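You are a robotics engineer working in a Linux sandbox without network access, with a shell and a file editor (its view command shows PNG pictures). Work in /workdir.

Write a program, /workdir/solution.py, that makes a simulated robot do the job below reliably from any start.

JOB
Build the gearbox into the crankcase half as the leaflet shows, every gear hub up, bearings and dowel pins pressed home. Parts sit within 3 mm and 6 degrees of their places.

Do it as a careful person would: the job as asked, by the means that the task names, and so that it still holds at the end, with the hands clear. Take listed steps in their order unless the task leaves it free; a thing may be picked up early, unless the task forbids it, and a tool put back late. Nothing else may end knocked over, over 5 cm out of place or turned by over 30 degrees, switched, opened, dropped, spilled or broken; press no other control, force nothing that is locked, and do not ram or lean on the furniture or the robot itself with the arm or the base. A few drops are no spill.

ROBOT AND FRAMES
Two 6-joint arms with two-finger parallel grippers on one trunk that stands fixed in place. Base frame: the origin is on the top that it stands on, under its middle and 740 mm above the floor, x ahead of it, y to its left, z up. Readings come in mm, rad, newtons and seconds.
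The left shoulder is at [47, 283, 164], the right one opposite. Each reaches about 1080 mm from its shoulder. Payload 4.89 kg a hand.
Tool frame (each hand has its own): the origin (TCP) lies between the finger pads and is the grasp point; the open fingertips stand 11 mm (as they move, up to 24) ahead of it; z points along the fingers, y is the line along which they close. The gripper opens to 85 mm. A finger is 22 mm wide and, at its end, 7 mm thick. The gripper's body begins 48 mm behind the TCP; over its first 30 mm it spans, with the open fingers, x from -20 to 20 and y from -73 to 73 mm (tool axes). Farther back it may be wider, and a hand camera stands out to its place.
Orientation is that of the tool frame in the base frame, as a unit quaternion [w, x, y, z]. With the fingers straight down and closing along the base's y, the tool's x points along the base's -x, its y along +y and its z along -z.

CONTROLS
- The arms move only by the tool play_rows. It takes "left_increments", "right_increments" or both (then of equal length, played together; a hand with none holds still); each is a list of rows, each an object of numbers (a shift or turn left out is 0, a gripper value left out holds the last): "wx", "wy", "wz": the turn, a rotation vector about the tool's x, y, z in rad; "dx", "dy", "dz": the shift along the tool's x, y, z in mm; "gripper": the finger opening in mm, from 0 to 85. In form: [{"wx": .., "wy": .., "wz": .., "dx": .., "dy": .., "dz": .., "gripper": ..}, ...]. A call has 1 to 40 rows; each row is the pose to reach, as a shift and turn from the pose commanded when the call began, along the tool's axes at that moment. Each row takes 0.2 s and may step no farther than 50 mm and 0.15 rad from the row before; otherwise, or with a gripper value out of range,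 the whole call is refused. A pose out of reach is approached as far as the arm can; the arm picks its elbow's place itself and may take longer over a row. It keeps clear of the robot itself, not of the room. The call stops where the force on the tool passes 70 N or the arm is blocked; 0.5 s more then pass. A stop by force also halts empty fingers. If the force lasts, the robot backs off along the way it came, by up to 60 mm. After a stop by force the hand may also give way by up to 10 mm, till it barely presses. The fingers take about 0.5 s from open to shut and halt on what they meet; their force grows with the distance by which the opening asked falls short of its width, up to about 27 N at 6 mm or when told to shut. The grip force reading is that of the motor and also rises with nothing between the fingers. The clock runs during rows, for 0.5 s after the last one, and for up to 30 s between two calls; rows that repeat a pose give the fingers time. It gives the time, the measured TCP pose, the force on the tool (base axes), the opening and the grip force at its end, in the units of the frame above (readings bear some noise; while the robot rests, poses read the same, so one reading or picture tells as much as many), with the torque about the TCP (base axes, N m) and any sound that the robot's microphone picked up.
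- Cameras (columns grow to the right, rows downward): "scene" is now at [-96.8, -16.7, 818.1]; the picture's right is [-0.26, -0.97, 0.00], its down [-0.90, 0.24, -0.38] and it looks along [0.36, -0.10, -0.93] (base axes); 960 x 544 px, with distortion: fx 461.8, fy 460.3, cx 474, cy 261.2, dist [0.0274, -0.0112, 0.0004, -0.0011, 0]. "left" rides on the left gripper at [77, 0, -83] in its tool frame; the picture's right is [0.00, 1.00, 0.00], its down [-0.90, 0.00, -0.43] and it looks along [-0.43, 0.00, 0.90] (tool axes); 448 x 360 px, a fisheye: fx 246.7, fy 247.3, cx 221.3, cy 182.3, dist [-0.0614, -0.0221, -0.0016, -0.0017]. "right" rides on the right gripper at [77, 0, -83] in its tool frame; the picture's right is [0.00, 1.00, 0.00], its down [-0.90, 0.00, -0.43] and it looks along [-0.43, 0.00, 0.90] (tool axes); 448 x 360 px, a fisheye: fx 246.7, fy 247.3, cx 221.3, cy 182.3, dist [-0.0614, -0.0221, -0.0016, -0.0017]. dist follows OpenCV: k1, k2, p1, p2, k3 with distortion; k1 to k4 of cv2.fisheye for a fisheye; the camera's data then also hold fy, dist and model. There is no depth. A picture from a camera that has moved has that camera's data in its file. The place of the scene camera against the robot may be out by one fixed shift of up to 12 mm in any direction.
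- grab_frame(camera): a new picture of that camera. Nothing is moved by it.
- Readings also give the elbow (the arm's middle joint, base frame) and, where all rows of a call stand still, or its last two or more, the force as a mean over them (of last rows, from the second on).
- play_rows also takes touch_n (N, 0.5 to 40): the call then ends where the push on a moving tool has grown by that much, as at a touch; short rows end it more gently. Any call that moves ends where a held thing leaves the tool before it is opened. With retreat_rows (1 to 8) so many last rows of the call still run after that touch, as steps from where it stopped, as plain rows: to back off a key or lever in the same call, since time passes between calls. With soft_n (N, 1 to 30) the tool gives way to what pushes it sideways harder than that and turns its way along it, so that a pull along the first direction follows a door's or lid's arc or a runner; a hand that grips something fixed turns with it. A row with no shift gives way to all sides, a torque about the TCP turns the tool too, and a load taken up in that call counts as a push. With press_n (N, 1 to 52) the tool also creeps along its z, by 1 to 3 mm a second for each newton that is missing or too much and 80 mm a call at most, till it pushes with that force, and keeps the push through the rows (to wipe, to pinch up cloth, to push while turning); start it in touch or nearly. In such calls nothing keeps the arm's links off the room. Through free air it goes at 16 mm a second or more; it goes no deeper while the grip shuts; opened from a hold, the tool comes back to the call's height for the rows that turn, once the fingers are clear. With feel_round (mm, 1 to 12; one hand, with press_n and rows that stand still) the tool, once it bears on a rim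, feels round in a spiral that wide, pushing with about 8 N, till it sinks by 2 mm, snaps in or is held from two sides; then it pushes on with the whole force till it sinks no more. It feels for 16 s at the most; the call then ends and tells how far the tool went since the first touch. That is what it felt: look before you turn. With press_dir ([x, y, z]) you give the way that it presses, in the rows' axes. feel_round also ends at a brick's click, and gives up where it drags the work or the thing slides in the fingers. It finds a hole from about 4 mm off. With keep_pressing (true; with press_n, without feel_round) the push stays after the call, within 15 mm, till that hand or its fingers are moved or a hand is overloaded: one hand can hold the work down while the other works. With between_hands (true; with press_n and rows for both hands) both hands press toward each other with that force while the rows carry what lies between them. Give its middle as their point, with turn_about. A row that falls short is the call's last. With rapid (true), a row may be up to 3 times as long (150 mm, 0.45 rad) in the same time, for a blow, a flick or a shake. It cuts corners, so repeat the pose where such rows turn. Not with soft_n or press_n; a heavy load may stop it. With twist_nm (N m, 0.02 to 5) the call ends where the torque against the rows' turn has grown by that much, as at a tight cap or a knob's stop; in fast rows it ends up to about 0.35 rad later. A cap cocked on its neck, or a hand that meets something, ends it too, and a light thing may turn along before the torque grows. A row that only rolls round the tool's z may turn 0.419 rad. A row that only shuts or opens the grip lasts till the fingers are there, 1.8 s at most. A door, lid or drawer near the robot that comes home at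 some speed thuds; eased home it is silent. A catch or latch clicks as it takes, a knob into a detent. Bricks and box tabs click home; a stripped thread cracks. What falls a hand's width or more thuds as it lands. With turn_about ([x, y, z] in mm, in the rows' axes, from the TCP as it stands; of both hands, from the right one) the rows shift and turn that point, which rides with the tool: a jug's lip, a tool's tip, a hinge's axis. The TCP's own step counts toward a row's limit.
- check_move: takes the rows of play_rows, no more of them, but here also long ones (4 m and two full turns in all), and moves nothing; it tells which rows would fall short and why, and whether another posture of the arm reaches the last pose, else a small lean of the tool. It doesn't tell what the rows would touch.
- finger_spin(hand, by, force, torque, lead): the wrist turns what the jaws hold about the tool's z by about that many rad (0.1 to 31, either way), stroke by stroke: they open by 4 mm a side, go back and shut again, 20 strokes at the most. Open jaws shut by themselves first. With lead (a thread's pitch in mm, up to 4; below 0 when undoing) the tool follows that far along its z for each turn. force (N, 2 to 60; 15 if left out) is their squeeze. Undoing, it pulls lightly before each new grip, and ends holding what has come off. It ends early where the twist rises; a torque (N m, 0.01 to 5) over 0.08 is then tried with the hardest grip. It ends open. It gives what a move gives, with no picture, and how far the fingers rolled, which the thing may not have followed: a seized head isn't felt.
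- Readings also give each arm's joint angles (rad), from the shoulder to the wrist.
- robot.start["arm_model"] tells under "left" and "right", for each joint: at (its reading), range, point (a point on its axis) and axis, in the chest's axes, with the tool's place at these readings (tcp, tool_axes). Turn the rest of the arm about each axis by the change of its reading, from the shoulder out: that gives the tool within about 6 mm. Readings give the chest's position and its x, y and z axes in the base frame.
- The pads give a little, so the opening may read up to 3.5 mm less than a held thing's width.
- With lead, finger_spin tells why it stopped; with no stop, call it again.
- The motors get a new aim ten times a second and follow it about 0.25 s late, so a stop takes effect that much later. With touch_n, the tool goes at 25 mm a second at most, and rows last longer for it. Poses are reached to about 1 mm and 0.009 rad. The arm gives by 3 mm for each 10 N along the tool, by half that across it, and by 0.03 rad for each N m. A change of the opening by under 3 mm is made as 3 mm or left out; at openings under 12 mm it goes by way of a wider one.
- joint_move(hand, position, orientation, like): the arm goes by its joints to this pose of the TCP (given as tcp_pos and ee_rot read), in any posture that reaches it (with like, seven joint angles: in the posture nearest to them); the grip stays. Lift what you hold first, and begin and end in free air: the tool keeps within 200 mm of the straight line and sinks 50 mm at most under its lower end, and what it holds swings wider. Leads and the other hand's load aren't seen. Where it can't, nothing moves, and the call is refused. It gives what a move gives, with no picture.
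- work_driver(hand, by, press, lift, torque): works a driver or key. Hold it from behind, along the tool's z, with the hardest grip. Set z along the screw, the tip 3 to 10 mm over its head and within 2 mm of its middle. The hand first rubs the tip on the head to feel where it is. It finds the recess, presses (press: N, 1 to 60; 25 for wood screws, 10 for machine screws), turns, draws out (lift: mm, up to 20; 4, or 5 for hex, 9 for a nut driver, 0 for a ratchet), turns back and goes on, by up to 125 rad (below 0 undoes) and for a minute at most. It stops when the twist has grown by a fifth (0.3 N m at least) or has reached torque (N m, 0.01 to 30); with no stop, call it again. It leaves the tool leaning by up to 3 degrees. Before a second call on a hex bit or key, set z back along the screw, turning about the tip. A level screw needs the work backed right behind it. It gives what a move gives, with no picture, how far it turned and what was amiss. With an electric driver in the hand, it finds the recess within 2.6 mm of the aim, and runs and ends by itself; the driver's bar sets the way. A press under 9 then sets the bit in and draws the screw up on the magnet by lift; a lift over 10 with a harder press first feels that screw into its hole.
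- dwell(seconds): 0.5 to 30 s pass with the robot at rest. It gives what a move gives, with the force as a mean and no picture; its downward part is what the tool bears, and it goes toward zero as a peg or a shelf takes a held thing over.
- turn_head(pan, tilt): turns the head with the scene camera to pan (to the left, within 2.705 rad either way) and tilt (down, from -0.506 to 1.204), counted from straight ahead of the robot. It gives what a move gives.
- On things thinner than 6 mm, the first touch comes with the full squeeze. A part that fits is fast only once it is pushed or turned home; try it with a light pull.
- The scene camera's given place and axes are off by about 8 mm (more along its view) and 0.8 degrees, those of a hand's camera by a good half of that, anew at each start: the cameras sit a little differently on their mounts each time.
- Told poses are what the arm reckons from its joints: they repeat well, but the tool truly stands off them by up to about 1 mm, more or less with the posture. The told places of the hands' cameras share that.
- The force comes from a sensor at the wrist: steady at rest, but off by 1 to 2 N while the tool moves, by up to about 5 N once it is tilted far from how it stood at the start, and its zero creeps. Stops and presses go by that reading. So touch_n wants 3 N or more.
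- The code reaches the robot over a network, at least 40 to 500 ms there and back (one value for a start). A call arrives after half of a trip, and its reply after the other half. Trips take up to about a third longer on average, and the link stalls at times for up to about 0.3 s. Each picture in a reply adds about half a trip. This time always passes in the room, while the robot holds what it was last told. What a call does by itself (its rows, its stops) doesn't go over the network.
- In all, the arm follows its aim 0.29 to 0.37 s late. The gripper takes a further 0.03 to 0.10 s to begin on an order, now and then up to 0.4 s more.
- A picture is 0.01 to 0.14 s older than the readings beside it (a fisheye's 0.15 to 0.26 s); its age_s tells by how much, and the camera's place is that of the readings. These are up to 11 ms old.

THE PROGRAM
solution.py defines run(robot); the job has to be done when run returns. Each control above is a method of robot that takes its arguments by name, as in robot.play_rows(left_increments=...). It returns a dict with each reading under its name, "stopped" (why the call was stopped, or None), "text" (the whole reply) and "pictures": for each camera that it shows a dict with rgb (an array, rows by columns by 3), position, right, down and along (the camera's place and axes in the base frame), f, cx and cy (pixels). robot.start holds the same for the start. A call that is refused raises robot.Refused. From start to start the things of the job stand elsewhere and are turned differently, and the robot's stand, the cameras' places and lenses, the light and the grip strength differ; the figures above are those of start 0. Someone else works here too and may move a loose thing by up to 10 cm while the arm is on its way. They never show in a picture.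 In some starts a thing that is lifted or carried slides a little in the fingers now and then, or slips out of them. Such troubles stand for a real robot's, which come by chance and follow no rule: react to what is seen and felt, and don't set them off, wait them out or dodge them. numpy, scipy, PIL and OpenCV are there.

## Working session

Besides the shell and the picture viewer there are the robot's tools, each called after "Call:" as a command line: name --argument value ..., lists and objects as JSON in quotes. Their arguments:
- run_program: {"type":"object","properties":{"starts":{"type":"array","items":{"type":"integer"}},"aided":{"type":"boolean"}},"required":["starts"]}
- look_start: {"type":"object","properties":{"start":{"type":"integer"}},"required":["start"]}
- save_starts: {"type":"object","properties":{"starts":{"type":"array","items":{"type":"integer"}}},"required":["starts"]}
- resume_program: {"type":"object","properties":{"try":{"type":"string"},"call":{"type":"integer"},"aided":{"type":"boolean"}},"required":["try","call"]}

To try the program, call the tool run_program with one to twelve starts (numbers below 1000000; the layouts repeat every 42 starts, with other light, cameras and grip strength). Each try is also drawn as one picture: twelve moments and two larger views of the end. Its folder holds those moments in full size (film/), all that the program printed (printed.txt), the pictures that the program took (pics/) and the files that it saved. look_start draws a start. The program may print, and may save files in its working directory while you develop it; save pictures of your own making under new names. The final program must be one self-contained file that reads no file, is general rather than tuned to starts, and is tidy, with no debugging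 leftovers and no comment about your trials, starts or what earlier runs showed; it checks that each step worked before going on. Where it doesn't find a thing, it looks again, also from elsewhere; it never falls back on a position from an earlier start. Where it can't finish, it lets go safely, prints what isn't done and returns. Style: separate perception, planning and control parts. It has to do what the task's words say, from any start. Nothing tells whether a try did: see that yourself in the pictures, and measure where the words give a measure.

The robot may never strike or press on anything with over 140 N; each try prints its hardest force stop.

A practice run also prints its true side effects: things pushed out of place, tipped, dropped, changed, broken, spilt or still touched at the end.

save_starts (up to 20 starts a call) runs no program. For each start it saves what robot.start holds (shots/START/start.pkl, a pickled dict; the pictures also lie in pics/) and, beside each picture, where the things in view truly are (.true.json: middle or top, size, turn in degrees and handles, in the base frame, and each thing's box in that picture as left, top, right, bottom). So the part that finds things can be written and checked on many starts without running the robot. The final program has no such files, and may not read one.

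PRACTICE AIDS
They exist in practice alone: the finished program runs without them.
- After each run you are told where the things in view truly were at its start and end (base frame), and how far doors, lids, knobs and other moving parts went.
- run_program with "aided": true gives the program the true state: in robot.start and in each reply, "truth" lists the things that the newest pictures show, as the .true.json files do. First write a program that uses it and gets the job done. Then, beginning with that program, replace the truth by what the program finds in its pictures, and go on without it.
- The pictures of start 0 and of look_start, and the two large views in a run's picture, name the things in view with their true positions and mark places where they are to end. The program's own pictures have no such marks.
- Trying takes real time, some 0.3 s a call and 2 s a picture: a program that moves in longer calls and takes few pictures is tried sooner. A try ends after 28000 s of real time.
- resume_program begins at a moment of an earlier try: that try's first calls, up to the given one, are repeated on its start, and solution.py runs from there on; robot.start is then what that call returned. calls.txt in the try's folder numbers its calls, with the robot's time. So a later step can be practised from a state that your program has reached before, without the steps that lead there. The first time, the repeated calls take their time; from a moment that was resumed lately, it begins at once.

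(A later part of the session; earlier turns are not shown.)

```bash
cd /workdir; cat src/f_plan.py
```

```text
# ======================================================================================
# Planning
# ======================================================================================

LOOK_LIFTS = (75.0, 32.0)       # heights over a grasp from which the hand looks at the part
DETOUR = 9.0                    # the cost of putting a part down and taking it again
POSTURE_WEIGHTS = np.array([400, 1, 1, 250, 250, 110.0])    # mm of travel that each unit counts as
FOLDED = np.array([0.0, 80.0, 670.0, 0.0, np.pi / 2, 0.0])      # the hand drawn up and in, clear of all else
SLANTS = (0.0, 12.0, 24.0)      # a leaning hand comes straight down, or else from so far behind its grasp
TABLE_GAP = 1.2                 # between the fingertips and the table where a lying part is taken
DOWEL_BITE = 6.5                # so much of a dowel's end lies between the pads at the least


@dataclass
class Move:
    """A part taken by one hand and brought somewhere."""
    hand: str
    grasp: Pose         # the tool where it takes the part
    held: Part          # the part in the tool's frame
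    goal: Pose          # the part where it is let go
    cost: float
    fits: bool = True   # into the crankcase, or else onto the table
    slant: float = 0.0  # of the way to the grasp and back

    def spent(self, failed):
        """Whether this very move has failed before, or two that came from the same side with the same hand."""
        alike = [move for move in failed if move.hand == self.hand and norm(move.grasp.p - self.grasp.p) < 12
                 and move.grasp.R[:, 2] @ self.grasp.R[:, 2] > np.cos(8 * DEG)]
        return len(alike) > 1 or any(move.grasp.R[:, 0] @ self.grasp.R[:, 0] > np.cos(15 * DEG) for move in alike)


def opening_for(part):
    return part.kind.grip + (18 if part.lying else 10)


def hover(tools, lift, slant=0.0):
    """Tool poses raised by lift; on the first part of that way a leaning hand draws back by slant."""
    lift, ahead = np.asarray(lift, float)[..., None], tools.R[..., 2] * [1, 1, 0]
    back = np.interp(lift, (4, LOOK_LIFTS[-1]), (0, slant)) * ahead / np.maximum(norm(ahead), 0.1)[..., None]
    places = tools.p + lift * UP - back
    return Pose(places, np.broadcast_to(tools.R, places.shape + (3,)))


def grasp_poses(part, turns, tilts):
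    """Tool poses that take a part between level pads, the hand leaning by tilts about the closing line."""
    kind = part.kind
    R = rot(2, turns) @ rot(1, tilts) @ DOWN
    slope, tip = np.sin(tilts), fingertip(kind.grip)
    if part.lying:
        # The pads reach as far past the axis as the table allows; leaning, they leave a dowel's far end free.
        spot = part.pose.apply([0, 0, 0.62 * kind.height if kind is DRUM else 0.5 * kind.height])
        depth = np.minimum((kind.radius - TABLE_GAP - 11 * np.abs(slope)) / np.cos(tilts), 11.0)
        half = 3.5 + (kind.height / 2 - 3.5) * np.abs(np.cos(turns - part.yaw))
        ahead = np.maximum(DOWEL_BITE - half - depth / (np.abs(slope) + 1e-9), 0) * (kind is DOWEL)
        spot = spot + R[..., 2] * [1, 1, 0] * (ahead / (np.abs(slope) + 1e-9))[..., None]
        return Pose(spot + R[..., 2] * (depth - tip)[..., None], R)
    shift = np.clip(slope * 24, -6, 6)      # the pads' low corner is brought toward the part's axis
    rise = kind.grip_z + np.abs(slope) * 11 - slope * shift
    end = part.pose.p + rise[..., None] * UP + R[..., 0] * shift[..., None]
    return Pose(end - tip * R[..., 2], R)


def held_as(part, tool):
    """A part in the tool's frame once the jaws have shut on it.

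    They centre it and turn a lying part straight, unless they take it by its ends. Round parts count as
    turned with the hand, and a dowel's foot is the end that points away from the hand.
    """
    kind, pose = part.kind, tool.inverse() @ part.pose
    middle, R, axis = pose.apply(kind.height / 2 * UP), pose.R, pose.R[:, 2]
    if not kind.jaws and abs(axis[1]) < 0.8:
        if part.lying:
            axis = np.sign(axis[0]) * np.array([tool.R[2, 2], 0, -tool.R[2, 0]]) * np.sign(tool.R[2, 2])
        if kind is DOWEL and axis[2] > 1e-6:
            axis = -axis
        R = rot(1, np.arctan2(axis[0], axis[2]))
    return Part(kind, Pose(middle * [1, 0, 1] - kind.height / 2 * R[:, 2], R))


def shortfall(gap, wanted):
    return np.maximum(wanted - gap, 0)


def tightness(arm, things, wanted=8):
    """The cost of a pose that leaves the arm and the hand these gaps."""
    return 0.3 * shortfall(arm, 15) + 2 * shortfall(arm, 0) + 0.8 * shortfall(things, wanted)


def least_cost(goals):
    return min((cost for found in goals.values() for cost, _ in found), default=0.0)


def travel_between(start, goal):
    return norm((goal - start) * POSTURE_WEIGHTS)


class Planner:
    """Chooses hands, grasps, postures and routes in a room."""

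    def __init__(self, room):
        self.room = room
        self.hands = []         # those whose cameras are calibrated
        self.shunned = []       # (hand, posture) where an arm was blocked
        self.random = np.random.default_rng(0)
        self.parked = {hand: self.parking_places(hand) for hand in HANDS}

    # ---- postures

    def parking_places(self, hand):
        """The folded arm, swung as far to either side as it can go."""
        places = [FOLDED]
        for swings in (np.arange(-0.5, -2.6, -0.5), (0.5, 1.0)):
            postures = [np.r_[swing, FOLDED[1:]] for swing in swings]
            places += takewhile(lambda posture: self.room.arm_gap(hand, posture[None])[0] > 0, postures)
        return places

    def column_gaps(self, hand, tools, lifts, width, skip=None, slant=0.0):
        """Room to spare for the arm and for the hand, [lift, tool], as tools rise."""
        raised = hover(tools, np.reshape(lifts, (-1, 1)), slant)
        postures = posture_of(hand, raised)
        arm = self.room.arm_gap(hand, postures)
        things = np.full(arm.shape, -99.0)
        free = arm > -10
        if free.any():
            balls = Body(hand, postures[free]).balls(1)
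            beside = [self.room.arms_gap(hand, balls, idle) for idle in self.parked[other(hand)]]
            arm[free] = np.minimum(arm[free], np.max(beside, axis=0))
            things[free] = self.room.hand_gap(raised[free], width, skip=skip)
        return arm, things

    def idle_postures(self, hand, tools, now):
        """Where the other arm may stand while this hand passes these poses, the handiest first."""
        balls = Body(hand, np.array([posture_of(hand, tool) for tool in tools])).balls(1)
        gap = lambda idle: self.room.arms_gap(hand, balls, idle).min()
        choices = sorted(self.parked[other(hand)], key=lambda idle: 5 * abs(idle[0] - now[0]) - min(gap(idle), 60))
        return [now] * bool(gap(now) >= min(max(map(gap, choices)) - 1, 30)) + choices[:3]

    def way_up(self, hand, tool, width, held):
        """The lift and the slant by which the tool gets free, as far as the arm can follow."""
        wanted = self.room.safe_height(tool.p) - lowest(hand_and_load(tool, width, held))
        ways = []
        for slant in SLANTS:
            tools = hover(tool, np.linspace(0, max(wanted, 0), 16), slant)
            arm, foot = self.room.arm_gap(hand, posture_of(hand, tools)), foot_gap(hand_and_load(tools, width))
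            free = (arm > min(arm[0] - 5, -12)) & (foot > min(foot[0] - 1, 0))
            ways.append((tools.p[np.cumprod(free).sum() - 1, 2] - tool.p[2], slant))
        return max(ways, key=lambda way: way[0] - 0.01 * way[1])

    # ---- grasps and places

    def grasp_gaps(self, hand, part, tools, slant=0.0):
        """Room to spare for the arm and for the open hand on their way down to these poses round a part."""
        lifts = (0.0, 6.0, 18.0, 52.0) + LOOK_LIFTS
        arm, things = self.column_gaps(hand, tools, lifts, opening_for(part) + 2, part, slant)
        return arm.min(0), np.minimum(things[0] + 6 * (things[0] > 0), things[1:].min(0))

    def grasps(self, hand, part, tilts, skews=(0,), slant=0.0):
        """The ways to take a part, cheapest first, as (cost, tilt, tool). Skewed jaws turn a lying part straight."""
        turns = np.r_[skews, np.add(skews, 180)] * DEG if part.lying else TURNS
        turns, tilts = (a.ravel() for a in np.meshgrid(turns, np.array(tilts) * DEG))
        tools = grasp_poses(part, part.yaw + turns, tilts)
        arm, things = self.grasp_gaps(hand, part, tools, slant)
        askew = 15 * np.abs(wrap(turns, np.pi / 2)) * part.lying + 4 * (np.abs(wrap(turns, np.pi)) > 0.01)
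        cost = tightness(arm, things) + askew * (part.lying or bool(part.kind.jaws)) + 0.1 * slant
        return [(cost[i], tilts[i], tools[i]) for i in np.argsort(cost) if arm[i] > -8 and things[i] > 0.5]

    def fittings(self, hand, step, held):
        """The ways to fit a held part, cheapest first, as (cost, pose of the part where it is let go)."""
        kind = step.kind
        seats = self.room.seat(step, turn=[0.0] if kind.jaws else TURNS)
        tools = seats @ held.pose.inverse()
        travel = step.entry - step.seat
        lifts = np.r_[np.linspace(0, travel, 9), travel + 14, SHAFT_TOP + 12 - step.seat]
        arm, things = self.column_gaps(hand, tools, lifts, kind.grip + 8)
        things = np.minimum.accumulate(things[::-1])[::-1]
        level = np.argmax(things > 1.0, axis=0)
        each = np.arange(len(level))
        drop, things, arm = lifts[level], things[level, each], arm.min(0)
        cost = tightness(arm, things, 5) + 0.4 * drop
        allowed = {"gear": min(35, max(travel - 30, 0)), "dowel": 2.2}.get(kind.family, 0)
        return [(cost[i], seats[i].moved(drop[i] * UP)) for i in np.argsort(cost)
                if arm[i] > -8 and things[i] > 1.0 and drop[i] <= allowed]

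    def standings(self, hand, part, held):
        """A way to stand a lying part up on the table, to be taken again from above, as (cost, pose of the part)."""
        for spot in self.open_spots(part)[:4]:
            for goal in self.set_downs(hand, part, held, level_pose(0, 0), spot):
                return [(DETOUR, goal)]
        return []

    def direct_moves(self, part, step, goals):
        """Moves that fit the part or stand it up, cheapest first. The goals of each hold are kept for further calls."""
        moves = []
        best_tilt = 45 if part.lying else 0
        for hand in self.hands:
            for cost, tilt, tool in self.grasps(hand, part, (-55, -45, -35, 35, 45, 55) if part.lying else (0,)):
                held = held_as(part, tool)
                if held.pose.R[2, 2] > -0.5:
                    continue
                for fits in (True, False)[:1 + part.lying]:
                    hold = (hand, fits, *held.pose.R.round(2).ravel() + 0.0)
                    if hold not in goals:
                        goals[hold] = self.fittings(hand, step, held)[:1] if fits else self.standings(hand, part, held)
                    moves += [Move(hand, tool, held, goal, cost + more + 0.2 * abs(abs(tilt) / DEG - best_tilt), fits)
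                              for more, goal in goals[hold]]
        return sorted(moves, key=lambda move: move.cost)

    def open_spots(self, part):
        """Free places on the table for a part, the handiest first."""
        room = self.room
        x, y = np.meshgrid(np.arange(-140, 200, 20.0), np.arange(-420, 460, 20.0))
        spots = room.case.apply(np.c_[x.ravel(), y.ravel(), np.zeros(x.size)])
        size = 36 if part.kind.jaws or part.kind is DRUM else part.kind.radius
        free = np.minimum(room.leaflet_distance(spots) - 30, norm(spots - room.case.apply([20, 0, 0])) - 120)
        for x, y, radius, _ in room.columns(part):
            free = np.minimum(free, norm(spots - [x, y, 0]) - radius)
        bases = np.array([norm(spots - at_height(SHOULDER_AT @ flip, 0)) for flip in (np.eye(3), MIRROR)])
        cost = (shortfall(free - size, 55) + 0.5 * shortfall(bases.min(0), 330) + shortfall(norm(spots), 190)
                + 0.03 * norm(spots - part.middle))
        chosen = []
        for i in np.argsort(cost):
            if free[i] - size > 15 and all(norm(spots[i] - spot) > 70 for spot in chosen):
                chosen.append(spots[i])
        return chosen[:8]

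    def set_downs(self, hand, part, held, resting, spot):
        """Poses in which a held part can be put on a spot, the same way up as in a resting pose; roomiest first."""
        turned = rot(2, TURNS)
        offset = resting.p - at_height(Part(part.kind, resting).middle, 0)
        goals = Pose(spot + turned @ offset, turned @ resting.R)
        arm, things = self.grasp_gaps(hand, part, goals @ held.pose.inverse())
        return [goals[i] for i in np.argsort(-np.minimum(arm, 40)) if arm[i] > 2 and things[i] > 3]

    def shifting_move(self, part, step, goals, failed):
        """The cheapest move that brings an awkward part to a spot from where it is handy to fit, if there is one."""
        skews = (-30, -20, -10, 0, 10, 20, 30, 80, 90, 100) if part.kind is DOWEL else (0,)
        grasps = sorted(((cost + 0.3 * abs(tilt) / DEG, hand, tool, slant) for hand in self.hands for slant in SLANTS
                         for cost, tilt, tool in self.grasps(hand, part, range(-60, 61, 10), skews, slant)),
                        key=lambda grasp: grasp[0])
        spots, verdicts, tried = self.open_spots(part), {}, list(failed)

        def handy(number, goal):
            turn = round(Part(part.kind, goal).yaw / (20 * DEG)) if part.lying or part.kind.jaws else 0
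            if (number, turn) not in verdicts:
                pose, part.pose = part.pose, goal
                moves = self.direct_moves(part, step, goals)
                part.pose = pose
                verdicts[number, turn] = bool(moves) and moves[0].cost < least_cost(goals) + DETOUR / 2
            return verdicts[number, turn]

        for cost, hand, tool, slant in grasps:
            held = held_as(part, tool)
            move = Move(hand, tool, held, None, cost + DETOUR, False, slant)
            if len(tried) < 30 and not move.spent(tried):
                tried.append(move)
                for number, spot in enumerate(spots):
                    for goal in self.set_downs(hand, part, held, tool @ held.pose, spot):
                        if handy(number, goal):
                            return replace(move, goal=goal)
        return None

    def best_move(self, part, step, failed):
        """The best move with this part for a step, given those that have failed; None if there is none."""
        goals = {}
        moves = [move for move in self.direct_moves(part, step, goals) if not move.spent(failed)]
        if part.lying and sum(move.fits for move in failed) > 1:       # slanted holds have had their chances
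            moves = [move for move in moves if not move.fits] or moves
        if not moves or moves[0].cost > least_cost(goals) + DETOUR:
            shift = self.shifting_move(part, step, goals, failed)
            if shift and (not moves or moves[0].cost > least_cost(goals) + shift.cost):
                return shift
        return moves[0] if moves else None

    def presses(self, step, width, hand, now):
        """Hands and upright tool poses with the fingertips on top of a fitted part; those near this pose come first."""
        top = self.room.seat(step, step.top + fingertip(width)).p
        tools = Pose(np.array([top] * len(TURNS)), rot(2, TURNS + (now @ Pose(0 * UP, DOWN)).yaw) @ DOWN)
        found = []
        for each in self.hands:
            arm, things = self.column_gaps(each, tools, (1.5, 15.0, 40.0), width)
            arm, things = arm.min(0), things.min(0)
            cost = tightness(arm, things, 4) + 3 * np.abs(wrap(TURNS)) + 5 * (TURNS > 0) + 20 * (each != hand)
            found += [(cost[i], each, tools[i]) for i in np.flatnonzero((arm > -8) & (things > 0.5))]
        return [choice[1:] for choice in sorted(found, key=lambda choice: choice[0])]

    # ---- views

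    def views(self, hand, target, distances, tilts):
        """Tool poses from which the hand's camera looks down at a point."""
        turns, tilts, distances = (a.ravel() for a in np.meshgrid(TURNS, np.array(tilts) * DEG, distances))
        R = rot(2, turns) @ rot(1, tilts) @ DOWN
        along = R @ CAMERA_IN_TOOL.R[:, 2]
        tools = Pose(target - along * distances[:, None] - R @ CAMERA_IN_TOOL.p, R)
        arm, things = self.column_gaps(hand, tools, (0.0,), 85.0)
        high = lowest(hand_and_load(tools, 85.0)) > TRAVEL_FLOOR
        return [tools[i] for i in np.flatnonzero((arm[0] > 2) & (things[0] > 22) & high & (along[:, 2] < -0.65))]

    def views_of_table(self, target, postures):
        """Hands and tool poses with a free line of sight to a spot on the table, the best first."""
        found = []
        for hand in self.hands:
            for tool in self.views(hand, target, np.array([235.0, 320.0]), range(-60, 61, 15)):
                eye, posture = (tool @ CAMERA_IN_TOOL).p, posture_of(hand, tool)
                sight = (np.linspace(eye, target, 9)[2:-1], np.full(6, 12.0))
                fixed = min(capsule_gap(sight, list(MAST) + Body(hand, posture).links[:5]),
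                            self.room.arms_gap(hand, sight, None), box_distance(sight[0], *MAST_PLATE).min() - 12,
                            self.room.leaflet_distance(sight[0]).min() - 12)
                cost = (shortfall(fixed, 30) * 8 + norm(eye - target) + norm(eye[:2] - target[:2])
                        + 0.05 * travel_between(postures[hand], posture))
                found.append((cost, hand, tool))
        return [choice[1:] for choice in sorted(found, key=lambda choice: choice[0])]

    def views_round(self, hand, target, count):
        """Views of a point with the fingers as upright as may be, spread over the wrist's range."""
        for tilts, distances in (((0,), (205, 250)), ((-15, 0, 15), (205, 250)), (range(-60, 61, 15), (230, 300))):
            tools = self.views(hand, target, np.array(distances, float), tilts)
            turns = np.array([posture_of(hand, tool)[5] for tool in tools])
            if len(tools) >= count and np.ptp(turns) > 2.5:
                break
        if not tools:
            return []
        spread = min(np.ptp(turns), 2 * np.pi * (count - 1) / count)
        wanted = (turns.min() + turns.max()) / 2 + np.linspace(-spread / 2, spread / 2, count)
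        heights = np.array([tool.p[2] for tool in tools])
        return [tools[np.argmin(np.abs(turns - turn) + 0.002 * (-1) ** k * heights)] for k, turn in enumerate(wanted)]

    # ---- routes

    def route(self, hand, start, goal, idle, width, held=None):
        """Postures from start to goal between which the arm can go straight. Raises NoWay if there are none."""
        ends = np.array([start, goal])

        def gaps(postures):
            tools = Body(hand, postures).tool
            arm = np.min([self.room.arm_gap(hand, postures, idle)]
                         + [travel_between(postures, bad) - 50 for each, bad in self.shunned if each == hand], axis=0)
            return np.stack([arm, self.room.hand_gap(tools, width, held) - 12,
                             lowest(hand_and_load(tools, width, held)) - TRAVEL_FLOOR], -1)

        owed = np.clip(1.0 - gaps(ends), 0, 200)
        if owed[1, 0] > 13:
            raise NoWay(f"the {hand} arm has no room there")

        def free(postures):
            # Close to an end the arm may be as tight as it is there.
            near = np.clip(1.5 - travel_between(postures[:, None], ends) / 100, 0, 1)
            return np.all(gaps(postures) + (near[..., None] * owed).max(1) >= 0, axis=-1)

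        def passable(a, b):
            return free(np.linspace(a, b, int(travel_between(a, b) / 10) + 2)).all()

        if passable(start, goal):
            return [start, goal]
        for wildness in (0.0, 1.0, 2.0):
            nodes = self.waypoints(start, goal, wildness, held is not None)
            nodes = np.vstack([ends, nodes[free(nodes)]])
            lengths = travel_between(nodes[:, None], nodes) + 40
            sound = set()
            for _ in range(250):
                before = dijkstra(lengths, indices=1, return_predecessors=True)[1]
                if before[0] < 0:
                    break
                path = [0]
                while path[-1] != 1:
                    path.append(before[path[-1]])
                for edge in set(zip(path, path[1:])) - sound:
                    if passable(*nodes[list(edge)]):
                        sound.add(edge)
                    else:
                        lengths[edge] = lengths[edge[::-1]] = 0
                if sound.issuperset(zip(path, path[1:])):
                    return list(nodes[path])
        raise NoWay(f"the {hand} arm has no way there")

    def waypoints(self, start, goal, wildness, holding):
        """Postures to go by: above and beside the straight way, and scattered more widely if asked."""
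        nodes = []
        for share, turned in ((0, 0), (0, 1), (0.5, 0.5), (1, 0), (1, 1)):
            base = start + (goal - start) * [share, share, share, turned, turned, turned]
            nodes += [base + [0, out, up, 0, 0, 0] for out in (-120, 0, 120) for up in (0, 50, 120, 220, 350)]
        nodes = np.array(nodes)
        spread = wildness * np.array([0.3, 90, 60, 0.1 if holding else 0.25, 0.1 if holding else 0.25, 0.5])
        return np.vstack([nodes, nodes + self.random.normal(size=nodes.shape) * spread]) if wildness else nodes
```

```bash
cd /workdir; cat src/d_parts.py; sed -n 150,308p src/b_robot.py
```

```text
# ---- the parts

AKIN = {"black": ["silver"], "metal": ["silver"], "silver": ["metal"]}      # faces that may show a colour too


def ramp(values, low, high):
    return np.clip((values - low) / (high - low), 0, 1)


def colour_maps(picture):
    """How surely each pixel is of each of the parts' colours, judged against the green table round it."""
    shades, usable = blur(picture.shades, 0.6), picture.usable > 0
    small = lambda image: cv2.resize(image, None, fx=0.25, fy=0.25, interpolation=cv2.INTER_AREA)
    spread = lambda image: cv2.resize(blur(image, 3) + 0.1 * blur(image, 14), usable.shape[::-1])
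    greenish = usable & (shades[..., 1] > 0.17)
    table = np.median(shades[greenish], axis=0) if greenish.any() else np.zeros(3)
    for darkest in (-1.0, -0.35):
        bright, green, warm = np.moveaxis(shades - table, -1, 0)
        bare = (usable & (np.abs(green) < 0.11) & (np.abs(warm) < 0.2) & (bright > darkest)).astype(np.float32) + 1e-5
        table = spread(small(shades * bare[..., None])) / spread(small(bare))[..., None]
    bright, green, warm = np.moveaxis(shades - table, -1, 0)
    grey, tinted = ramp(-green, 0.08, 0.2), ramp(warm, 0.22, 0.48)
    neutral = (1 - tinted) * ramp(warm, -0.4, -0.22)
    reddish = ramp(-green, 0.0, 0.12)
    glare = ramp(picture.rgb.min(2), 190, 240)
    return {"black": neutral * np.maximum(grey * ramp(-bright, -0.3, 0.1), ramp(-bright, 0.35, 0.7)),
            "silver": neutral * grey * ramp(bright, -0.4, 0.0),
            "metal": neutral * np.maximum(grey, ramp(-bright, 0.35, 0.7)),
            "orange": np.maximum(tinted * reddish, 0.6 * glare),
            "yellow": np.maximum(tinted * (1 - reddish), 0.6 * glare),
            "blue": grey * ramp(-warm, 0.2, 0.4)}


def faces(part, eye):
    """What is seen of a part from above, from the back on: (colour or None, points, whether to take their hull)."""
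    kind, colour = part.kind, part.kind.colour
    disc = lambda paint, radius, z: (paint, circle(radius) + z * UP, False)
    wall = lambda paint, radius, low, high: (paint, np.vstack([circle(radius) + z * UP for z in (low, high)]), True)
    radius, top = kind.radius, kind.height
    if kind.family == "gear":
        hub = kind.slices[1][0]
        dark = colour if colour == "black" else None
        return [wall(None, radius + 0.8, 0, 10), wall(dark, radius - 1.4, 0, 10), disc(None, radius + 1.0, 10),
                disc(colour, radius - 1.0, 10), wall(dark, hub, 10, top), disc(colour, hub, top),
                disc(None if dark else "steel", kind.bore, top)]
    if kind.family == "bearing":
        ring = 0.22 * (radius - kind.bore)
        return [wall(None, radius, 0, top), disc("steel", radius, top), disc(colour, radius - ring, top),
                disc("steel", kind.bore + 1.3 * ring, top), disc("steel", kind.bore, top)]
    if kind.jaws:
        outer = kind.jaws + 5.3
        arc = lambda size, start, end: size * heading(np.linspace(start, end, 14)) + [FORK_REACH, 0, 0]
        root = np.pi - np.arcsin(6 / outer)
        half = np.vstack([[0, 6, 0], arc(outer, root, 80 * DEG), arc(kind.jaws, 80 * DEG, np.pi)])
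        blade = np.vstack([half, half[::-1] @ MIRROR])
        return [(None, blade, False), (None, blade + FORK_BLADE / 2 * UP, False), (colour, blade + FORK_BLADE * UP, False),
                wall(None, radius, 0, top), disc(colour, radius, top), disc(None, kind.bore, top)]
    if kind is DRUM:
        spigot, body, crown = kind.slices
        if part.lying:
            # The end that faces the eye mirrors the table.
            far, near, end = (spigot, crown, top) if (eye - part.middle) @ part.pose.R[:, 2] > 0 else (crown, spigot, 0)
            return [wall("silver", *far), wall("metal", *body), wall("silver", *near), disc(None, near[0], end)]
        star = circle(1.0, 48) * np.tile([15.2, 14.6, 11.0, 9.8, 9.4, 9.8, 11.0, 14.6], 6)[:, None] + top * UP
        return [wall(None, *spigot), wall("metal", *body), disc("metal", radius, body[2]), ("silver", star, False)]
    if kind is BLOCK:
        square = circle(kind.grip / np.sqrt(2), 4) @ rot(2, np.pi / 4)
        return [(None, np.vstack([square, square + top * UP]), True), (colour, square + top * UP, False),
                disc(None, kind.bore, top)]
    return [wall(None, radius, 0, top), wall(colour, radius - 1.2, 0, top)]


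def face_level(part):
    """The height of a part's most telling face."""
    if part.lying:
        return part.middle[2]
    return part.pose.p[2] + (FORK_BLADE if part.kind.jaws else 10.0 if part.kind.family == "gear" else part.kind.height)


def outlines(picture, part, step):
    """A part's faces as the camera would see them: their colours, numbered outlines, and a grid round them."""
    level, paints, shapes = face_level(part), [], []
    for paint, points, hull in faces(part, picture.pose.p):
        outline = picture.onto_level(part.pose.apply(points), level)[:, :2]
        paints.append(paint)
        shapes.append((len(paints), cv2.convexHull(outline.astype(np.float32))[:, 0] if hull else outline))
    points = np.vstack([outline for _, outline in shapes])
    return paints, shapes, Grid((points.min(0) + points.max(0)) / 2, np.ptp(points, axis=0) / 2 + 6, step, level)


def match_colours(picture, part, reach):
    """The part, shifted within reach to where its colours fit best and end at its outline; that fit is its score."""
    pixel = picture.pixel_size(part.middle)
    paints, shapes, grid = outlines(picture, part, float(np.clip(0.8 * pixel, 0.7, 1.4)))
    masks = grid.paint(shapes, len(paints))
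    area = lambda *chosen: sum(mask for mask, paint in zip(masks, paints) if paint in chosen)
    cells = int(reach / grid.step) + 1
    points = grid.widened(cells).points()
    seen = picture.sees(points).astype(np.float32)
    total = lambda image, weights: cv2.matchTemplate(image, weights, cv2.TM_CCORR)
    colours = set(paints) & set(picture.colours)
    fit, in_view = 0.0, 1.0
    for colour in colours:
        own, allowed = area(colour), area(colour, None, *AKIN.get(colour, ()))
        found = picture.sample(picture.colours[colour], points) * seen
        inside, outside = own * (1.04 - blur(own, 2.0 / grid.step)), (1 - allowed) * blur(allowed, 2.2 / grid.step)
        for sign, weights in ((1, inside), (-1, outside)):
            visible = total(seen, weights) + 1e-3
            fit = fit + sign * total(found, weights) / visible / len(colours)
            in_view = np.minimum(in_view, visible / (weights.sum() + 1e-3))
    score, place = peak(fit * ramp(in_view, 0.25, 0.6))
    return Part(part.kind, part.pose.moved(at_height((place - cells) * grid.step, 0)), score, pixel)


def resting(kind, middle, yaw=0.0, lying=False):
    """A part on the table with its middle over this point."""
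    if lying:
        return Part(kind, lying_pose(kind, middle, yaw))
    return Part(kind, level_pose(*(at_height(middle, 0) - 24 * bool(kind.jaws) * heading(yaw))[:2], yaw))


def turned(part, angle):
    """The part turned about the upright through its middle."""
    return replace(part, pose=Pose(part.middle, rot(2, angle)) @ part.pose.moved(-part.middle))


def search(picture, kind, middle, reach):
    """The best match for a kind of part near a point, however it is turned."""
    tries = []
    if kind is not DOWEL:
        tries += [resting(kind, middle, yaw) for yaw in TURNS[:max(kind.period // 10, 1)]]
    if kind in (DOWEL, DRUM):
        tries += [resting(kind, middle, yaw, lying=True) for yaw in TURNS[:18 if kind is DOWEL else 36:2]]
    best = max((match_colours(picture, part, reach) for part in tries), key=lambda part: part.score)
    if best.score < 0.15:
        return best
    ways = [best, turned(best, np.pi)] if kind is DRUM and best.lying else [best]
    return max((follow_up(picture, part, 6.0, 9 * DEG) for part in ways), key=lambda part: part.score)


def follow_up(picture, part, reach, swing):
    """The best match for a part near its present pose."""
    angles = np.linspace(-swing, swing, 2 * int(swing / (4 * DEG)) + 1) if part.shows_yaw else [0.0]
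    return max((match_colours(picture, turned(part, angle), reach) for angle in angles), key=lambda part: part.score)


def sharpen(picture, part, reach=2.5):
    """The part's pose to a fraction of a pixel, from its edges; with the share of them that it explains as its score."""
    def shifted(part):
        _, shapes, grid = outlines(picture, part, 0.4)
        share, shift = best_shift(picture, shapes, grid, reach)
        return replace(part, pose=part.pose.moved(shift), score=share)

    if part.shows_yaw:
        for swing in np.array([3.0, 1.0]) * (DEG if part.kind.jaws else 2.5 * DEG):
            tries = [shifted(turned(part, angle)) for angle in (-swing, 0, swing)]
            place = peak(np.array([[each.score for each in tries]]))[1][0]
            part = turned(tries[round(place)], (place - round(place)) * swing)
    return shifted(part)


def recognise(picture, part, reach):
    """The part as a close picture shows it near where it is thought to lie; None if it is not there."""
    kind = part.kind
    # A standing dowel looks much like a lying one, so it counts as standing only just where it was stood.
    found = match_colours(picture, part, 5.0) if kind is DOWEL and not part.lying else None
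    if found is None or not found.sure:
        found = search(picture, kind, part.middle, reach)
    rivals = [search(picture, rival, found.middle, 5.0) for rival in KINDS
              if rival is not kind and rival.colour == kind.colour and rival.family in (kind.family, "block")]
    if found.score < max([0.48 if kind is DRUM and not found.lying else 0.4] + [rival.score for rival in rivals]):
        return None
    found = replace(sharpen(picture, found), score=found.score)
    return turned(found, np.pi) if kind is DOWEL and found.lying and np.cos(found.yaw - part.yaw) < 0 else found


# ---- the table as a whole

def open_table(picture, room, grid, coarsest=3.6, covered=()):
    """The cells of a grid that a picture shows finely enough, hidden by neither robot, crankcase nor leaflet."""
    hulls = [cv2.convexHull(picture.onto_level(solid, grid.z)[:, :2].astype(np.float32))[:, 0] for solid in room.solids()]
    hulls += [picture.onto_level(circle(radius + 5, 16) + [x, y, z], grid.z)[:, :2]
              for part in covered for x, y, radius, top in part.columns() for z in np.linspace(0, top, 3)]
    hidden = grid.paint([(1, np.clip(hull, -3e4, 3e4)) for hull in hulls], 1)[0] > 0
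    points = grid.points()
    return picture.sees(points) & (picture.pixel_size(points) < coarsest) & ~hidden & room.on_table(points)


def sightings(picture, room, kinds, known, coarsest):
    """Everything in a picture, beside the known parts, that may be a part of these kinds."""
    grid = room.table_grid(2.0)
    points, allowed, found = grid.points(), open_table(picture, room, grid, coarsest, known), []
    for colour in sorted({kind.colour for kind in kinds}):
        patches = blur(picture.sample(picture.colours[colour], points) * allowed, 1.5 / grid.step) > 0.35
        for *corner, width, height, cells in cv2.connectedComponentsWithStats(patches.astype(np.uint8))[2][1:]:
            middle = grid.place(*(np.add(corner, (width / 2, height / 2)) - 0.5))
            size = max(width, height) * grid.step
            for kind in kinds:
                span = 2 * kind.radius + 45 * bool(kind.jaws)
                if kind.colour == colour and cells * grid.step ** 2 > 3 * span and 0.6 * span < size < 200:
                    found.append(search(picture, kind, middle, max(size - span, 0) / 2 + 8))
    return [part for part in found if part.score > 0.3]


def in_plain_view(picture, room, part):
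    """Whether a picture shows both a part's place and its top."""
    grid = Grid(part.middle, part.kind.radius + 20 * bool(part.kind.jaws), 4.0, 8.0)
    tall = [each for each in room.loose if each.kind is DRUM and part.kind is not DRUM]
    top = np.array([circle(radius + 3, 12) + [x, y, z] for x, y, radius, z in part.columns()])
    return picture.sees(top).mean() > 0.8 and open_table(picture, room, grid, covered=tall).mean() > 0.7


def overlap(one, another):
    """How deep two parts would reach into each other."""
    return max(a[2] + b[2] - np.hypot(a[0] - b[0], a[1] - b[1]) for a in one.columns() for b in another.columns())


def judged(pictures, room, part):
    """A part checked in the pictures that show its place best: the sharpest match, with their mean score."""
    finest = sorted(pictures, key=lambda picture: picture.pixel_size(part.middle))
    views = [picture for picture in finest if picture.pixel_size(part.middle) < max(1.2 * part.pixel, 1.5)
             and in_plain_view(picture, room, part)][:3]
    views = [follow_up(picture, part, 7.0 if part.pixel < 1.8 else 20.0, 8 * DEG) for picture in views] or [part]
    score = np.average([view.score for view in views], weights=[view.pixel ** -2 for view in views])
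    return replace(max(views, key=lambda view: view.score ** 2 / view.pixel), score=score)


def believed(room, part):
    """A poor match does not count where such sightings have come to nothing several times."""
    doubts = sum(each.kind is part.kind and norm(each.middle - part.middle) < 40 for each in room.doubted)
    return part.sure or part.score > 0.33 and doubts < (3 if part.score > 0.45 else 1)


def likeliest(room, parts, kinds, known):
    """The known parts and the best of the others, one for each entry of kinds at most and no two in one place."""
    chosen = list(known)
    for part in sorted(parts, key=lambda part: -part.score - 0.25 * bool(part.kind.jaws)):
        if (believed(room, part) and kinds.count(part.kind) > sum(each.kind is part.kind for each in chosen)
                and all(overlap(part, each) < 7 for each in chosen)):
            chosen.append(part)
    return chosen


def take_stock(pictures, room, kinds, known=()):
    """The loose parts, brought up to date with these pictures; the known ones are kept as they are."""
    parts = likeliest(room, [judged(pictures, room, part) for part in room.loose if part not in known], kinds, known)
    for coarsest in (1.6, 3.6):
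        for picture in pictures:
            sure = [part for part in parts if part.sure or part in known]
            wanted = [kind for kind in KINDS if kinds.count(kind) > sum(part.kind is kind for part in sure)]
            if wanted:
                seen = [judged(pictures, room, part) for part in sightings(picture, room, wanted, sure, coarsest)]
                parts = likeliest(room, parts + seen, kinds, known)
    return parts


def find_leaflet(picture, room):
    """How well the white margin along the leaflet's foot and sides matches at best, and the leaflet's pose there."""
    grid = Grid(room.leaflet.p, (140, 260), 2.0)
    points = grid.widened(70).points()
    white = picture.sample(picture.colours["silver"] * ramp(blur(picture.shades[..., 0], 0.6), 4.2, 4.8), points)
    best = (-1.0, None)
    for yaw in np.arange(-12, 12.1, 1.5) * DEG:
        pose = room.leaflet @ level_pose(0, 0, yaw)
        sheet = lambda out: picture.onto_level(pose.apply(
            [(x, side * (LEAFLET_HALF + out), LEAFLET_SLOPE * max(x, 0))
             for x, side in ((-out, 1), (40, 1), (40, -1), (-out, -1))]))
        beside, margin, _ = grid.paint([(1, sheet(8)), (2, sheet(0)), (3, sheet(-8))], 3)
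        pattern = margin / margin.sum() - beside / beside.sum()
        score, place = peak(cv2.matchTemplate(white * picture.sees(points), pattern, cv2.TM_CCORR))
        if score > best[0]:
            best = (score, pose.moved(at_height((place - 70) * grid.step, 0)))
    return best
    centres, radii = balls
    return (centres[..., 2] - radii).min(-1)


def capsule_gap(balls, capsules):
    """The least distance between balls and capsules; both may vary from posture to posture."""
    centres, radii = balls
    gap = np.inf
    for start, end, radius in capsules:
        start = np.asarray(start, float)[..., None, :]
        axis, offset = np.asarray(end, float)[..., None, :] - start, centres - start
        share = np.clip(np.sum(offset * axis, -1) / np.sum(axis * axis, -1), 0, 1)
        gap = np.minimum(gap, (norm(offset - share[..., None] * axis) - radii).min(-1) - radius)
    return gap


def foot_gap(balls):
    """How far balls are outside the bulge round either arm's foot, which the robot lets no hand enter."""
    centres, radii = balls
    out = np.hypot(centres[..., 0] - SHOULDER_AT[0], np.abs(centres[..., 1]) - SHOULDER_AT[1])
    return (np.hypot(np.maximum(out - 50, 0), centres[..., 2] - 55) - radii).min(-1) - 51


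def box_distance(points, low, high):
    outside = np.maximum(np.subtract(low, points), np.subtract(points, high))
    return norm(np.maximum(outside, 0)) + np.minimum(outside.max(-1), 0)


def prism_distance(sideways, above):
    return np.where((sideways > 0) & (above > 0), np.hypot(sideways, above), np.maximum(sideways, above))


class Room:
    """What stands round the robot. The furniture is fixed against the crankcase."""

    WALLS = (((440, -2000, -900), (900, 2000, 2000)),           # behind the table
             ((-2000, 775, -900), (900, 1200, 2000)),           # to the left
             ((-2000, 370, -900), (-340, 1200, 240)))           # tool cabinet
    FURNITURE = WALLS + (((-2000, 370, -900), (-620, 1200, 520)),   # tool box on the cabinet
                         ((-70, -1500, -50), (240, -470, 35)),      # parts of the neighbouring job
                         ((-70, -1500, -50), (240, -740, 110)),
                         ((215, -1500, -50), (440, -650, 280)))     # its leaflet
    OUTLINE = Grid((20, 0), 200, 1.0)

    def __init__(self, case):
        self.case = case
        self.leaflet_from_case = level_pose(215, -15)   # until it is found, it counts as wide and near
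        self.leaflet_half = 280.0
        self.loose = []                                 # parts on the table
        self.doubted = []                               # sightings that came to nothing
        self.built = []                                 # steps that are done
        inside = (self.OUTLINE.paint([(1, rim_outline())], 1)[0] > 0.5).astype(np.uint8)
        self.rim = (cv2.distanceTransform(1 - inside, cv2.DIST_L2, 0) - cv2.distanceTransform(inside, cv2.DIST_L2, 0))

    @property
    def leaflet(self):
        """The pose of the middle of the leaflet's foot."""
        return self.case @ self.leaflet_from_case

    def safe_height(self, point):
        """The height from which a hand over this point is free to go its way."""
        x, y, _ = self.case.inverse().apply(point)
        return SHAFT_TOP + 10 if -60 < x < 130 and abs(y) < 65 else TRAVEL_FLOOR + 3

    def seat(self, step, z=None, turn=0.0):
        """The pose of a step's part over its place, its foot at height z."""
        z = step.seat if z is None else z
        turn = np.asarray(turn, float)
        place = self.case.apply(at_height(step.place, z))
        return Pose(place + np.zeros(turn.shape + (3,)), rot(2, self.case.yaw + step.yaw + turn))

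    def table_grid(self, step):
        return Grid(self.case.apply([40, 150, 0]), (410, 640), step, 8.0)

    def on_table(self, points):
        """Which points are on the part of the table that belongs to this job."""
        x, y, _ = np.moveaxis(self.case.inverse().apply(points), -1, 0)
        return (x > -355) & (x < 425) & (y < 760) & ((y > -485) | (x < -70))

    def solids(self):
        """The crankcase and the leaflet as convex pieces, each given by its corners."""
        prism = lambda outline, top: np.vstack([np.c_[outline[:, :2], np.full(len(outline), z)] for z in (0, top)])
        pieces = [prism(rim_outline(-3), RIM_Z), prism(np.array([(-42, -110), (-42, 104), (70, 104), (70, -110)]), 16)]
        pieces += [prism(circle(radius, 12)[:, :2] + place, top) for place, radius, top in
                   ((THIN, 28, SHAFT_TOP), (THICK, 30, SHAFT_TOP), (RAIL, 9, RAIL_TOP), (SOCKET, 16, RAIL_TOP),
                    (DOWEL_HOLES[0], 10, 62), (DOWEL_HOLES[1], 10, 62))]
        tent = [(x, side * (self.leaflet_half + 6), z) for side in (-1, 1) for x, z in ((-8, 0), (134, 270), (200, 0))]
        return [self.case.apply(piece) for piece in pieces] + [self.leaflet.apply(tent)]

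    def columns(self, skip=None):
        posts = [(THIN, 7.5, SHOULDER), (THIN, 6, SHAFT_TOP), (THICK, 10, SHOULDER), (THICK, 8.5, SHAFT_TOP),
                 (RAIL, 5, RAIL_TOP), (SOCKET, 13, SOCKET_TOP)]
        posts += [(hole, 7, RIM_Z) for hole in BOLT_HOLES] + [(hole, 9.5, RIM_Z) for hole in DOWEL_HOLES]
        found = [(*self.case.apply(at_height(place, 0))[:2], radius, top) for place, radius, top in posts]
        for part in self.loose + [Part(step.kind, self.seat(step)) for step in self.built]:
            if part is not skip:
                found += part.columns()
        return np.array(found)

    def leaflet_distance(self, points):
        x, y, z = np.moveaxis(self.leaflet.inverse().apply(points), -1, 0)
        face = np.maximum(0.45 * z - 0.89 * x, z - 270)
        return prism_distance(np.abs(y) - self.leaflet_half, face)

    def furniture_gap(self, balls):
        centres, radii = balls
        local = self.case.inverse().apply(centres)
        gaps = [box_distance(local, low, high) for low, high in self.FURNITURE]
        gaps += [self.leaflet_distance(centres), centres[..., 2], box_distance(centres, *MAST_PLATE) + 8]
        return (np.min(gaps, axis=0) - radii).min(-1)

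    def things_gap(self, balls, skip=None):
        """The least distance of balls from the table and what stands on it."""
        centres, radii = balls
        gaps = np.minimum(centres[..., 2], self.leaflet_distance(centres) - 4)
        low = centres[..., 2] - radii < SHAFT_TOP + 40
        if low.any():
            points = centres[low]
            local = self.case.inverse().apply(points)
            cells = np.clip(np.round(local[:, :2] - self.OUTLINE.origin), 0, len(self.rim) - 1).astype(int)
            wall = self.rim[cells[:, 1], cells[:, 0]]
            near = np.min([prism_distance(np.maximum(wall, -wall - RIM_WIDTH), points[:, 2] - RIM_Z),
                           prism_distance(wall, points[:, 2] - 26),
                           box_distance(local, (-42, -110, -10), (70, 104, 16)),
                           box_distance(points, *MAST_PLATE) - 5], axis=0)
            least, most = points.min(0) - 60, points.max(0) + 60
            for x, y, radius, top in self.columns(skip):
                if least[0] < x + radius and x - radius < most[0] and least[1] < y + radius and y - radius < most[1]:
                    sideways = np.hypot(points[:, 0] - x, points[:, 1] - y) - radius
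                    near = np.minimum(near, prism_distance(sideways, points[:, 2] - top))
            gaps[low] = np.minimum(gaps[low], near)
        return (gaps - radii).min(-1)

    def hand_gap(self, tool, width, held=None, skip=None):
        """The room to spare for the gripper and its load."""
        centres, radii = hand_and_load(tool, width, held)
        local = self.case.inverse().apply(centres)
        walls = [(box_distance(local, low, high) - radii).min(-1) - 10 for low, high in self.WALLS]
        return np.min([self.things_gap((centres, radii), skip), foot_gap(hand_and_load(tool, width)), *walls], axis=0)

    def arm_gap(self, hand, posture, idle=None):
        """The arm's room to spare from itself, the mast, the furniture and the other arm (given its posture)."""
        body = Body(hand, posture)
        far, wrists = body.balls(5), body.balls(1, 7)
        gaps = [reach_gap(posture),
                capsule_gap(far, body.links[:3]) - ARM_GAP,
                capsule_gap(body.balls(4, 5), body.links[:2]) - ARM_GAP,
                capsule_gap(body.balls(8), body.links[4:5]) - ARM_GAP,
                capsule_gap(body.balls(1), MAST) - MAST_GAP,
                self.furniture_gap(wrists) - ROOM_GAP,
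                self.furniture_gap(body.balls(7, 10)) - 4,
                self.things_gap(body.balls(2, 7)) - 15,
                self.arms_gap(hand, body.balls(1), idle)]
        return np.min(gaps, axis=0)

    @staticmethod
    def arms_gap(hand, balls, idle):
        links = Body(other(hand), np.array([0, 300, 300, 0, 1.5, 0.]) if idle is None else idle).links
        return capsule_gap(balls, links[:1] if idle is None else links) - ARM_GAP
```

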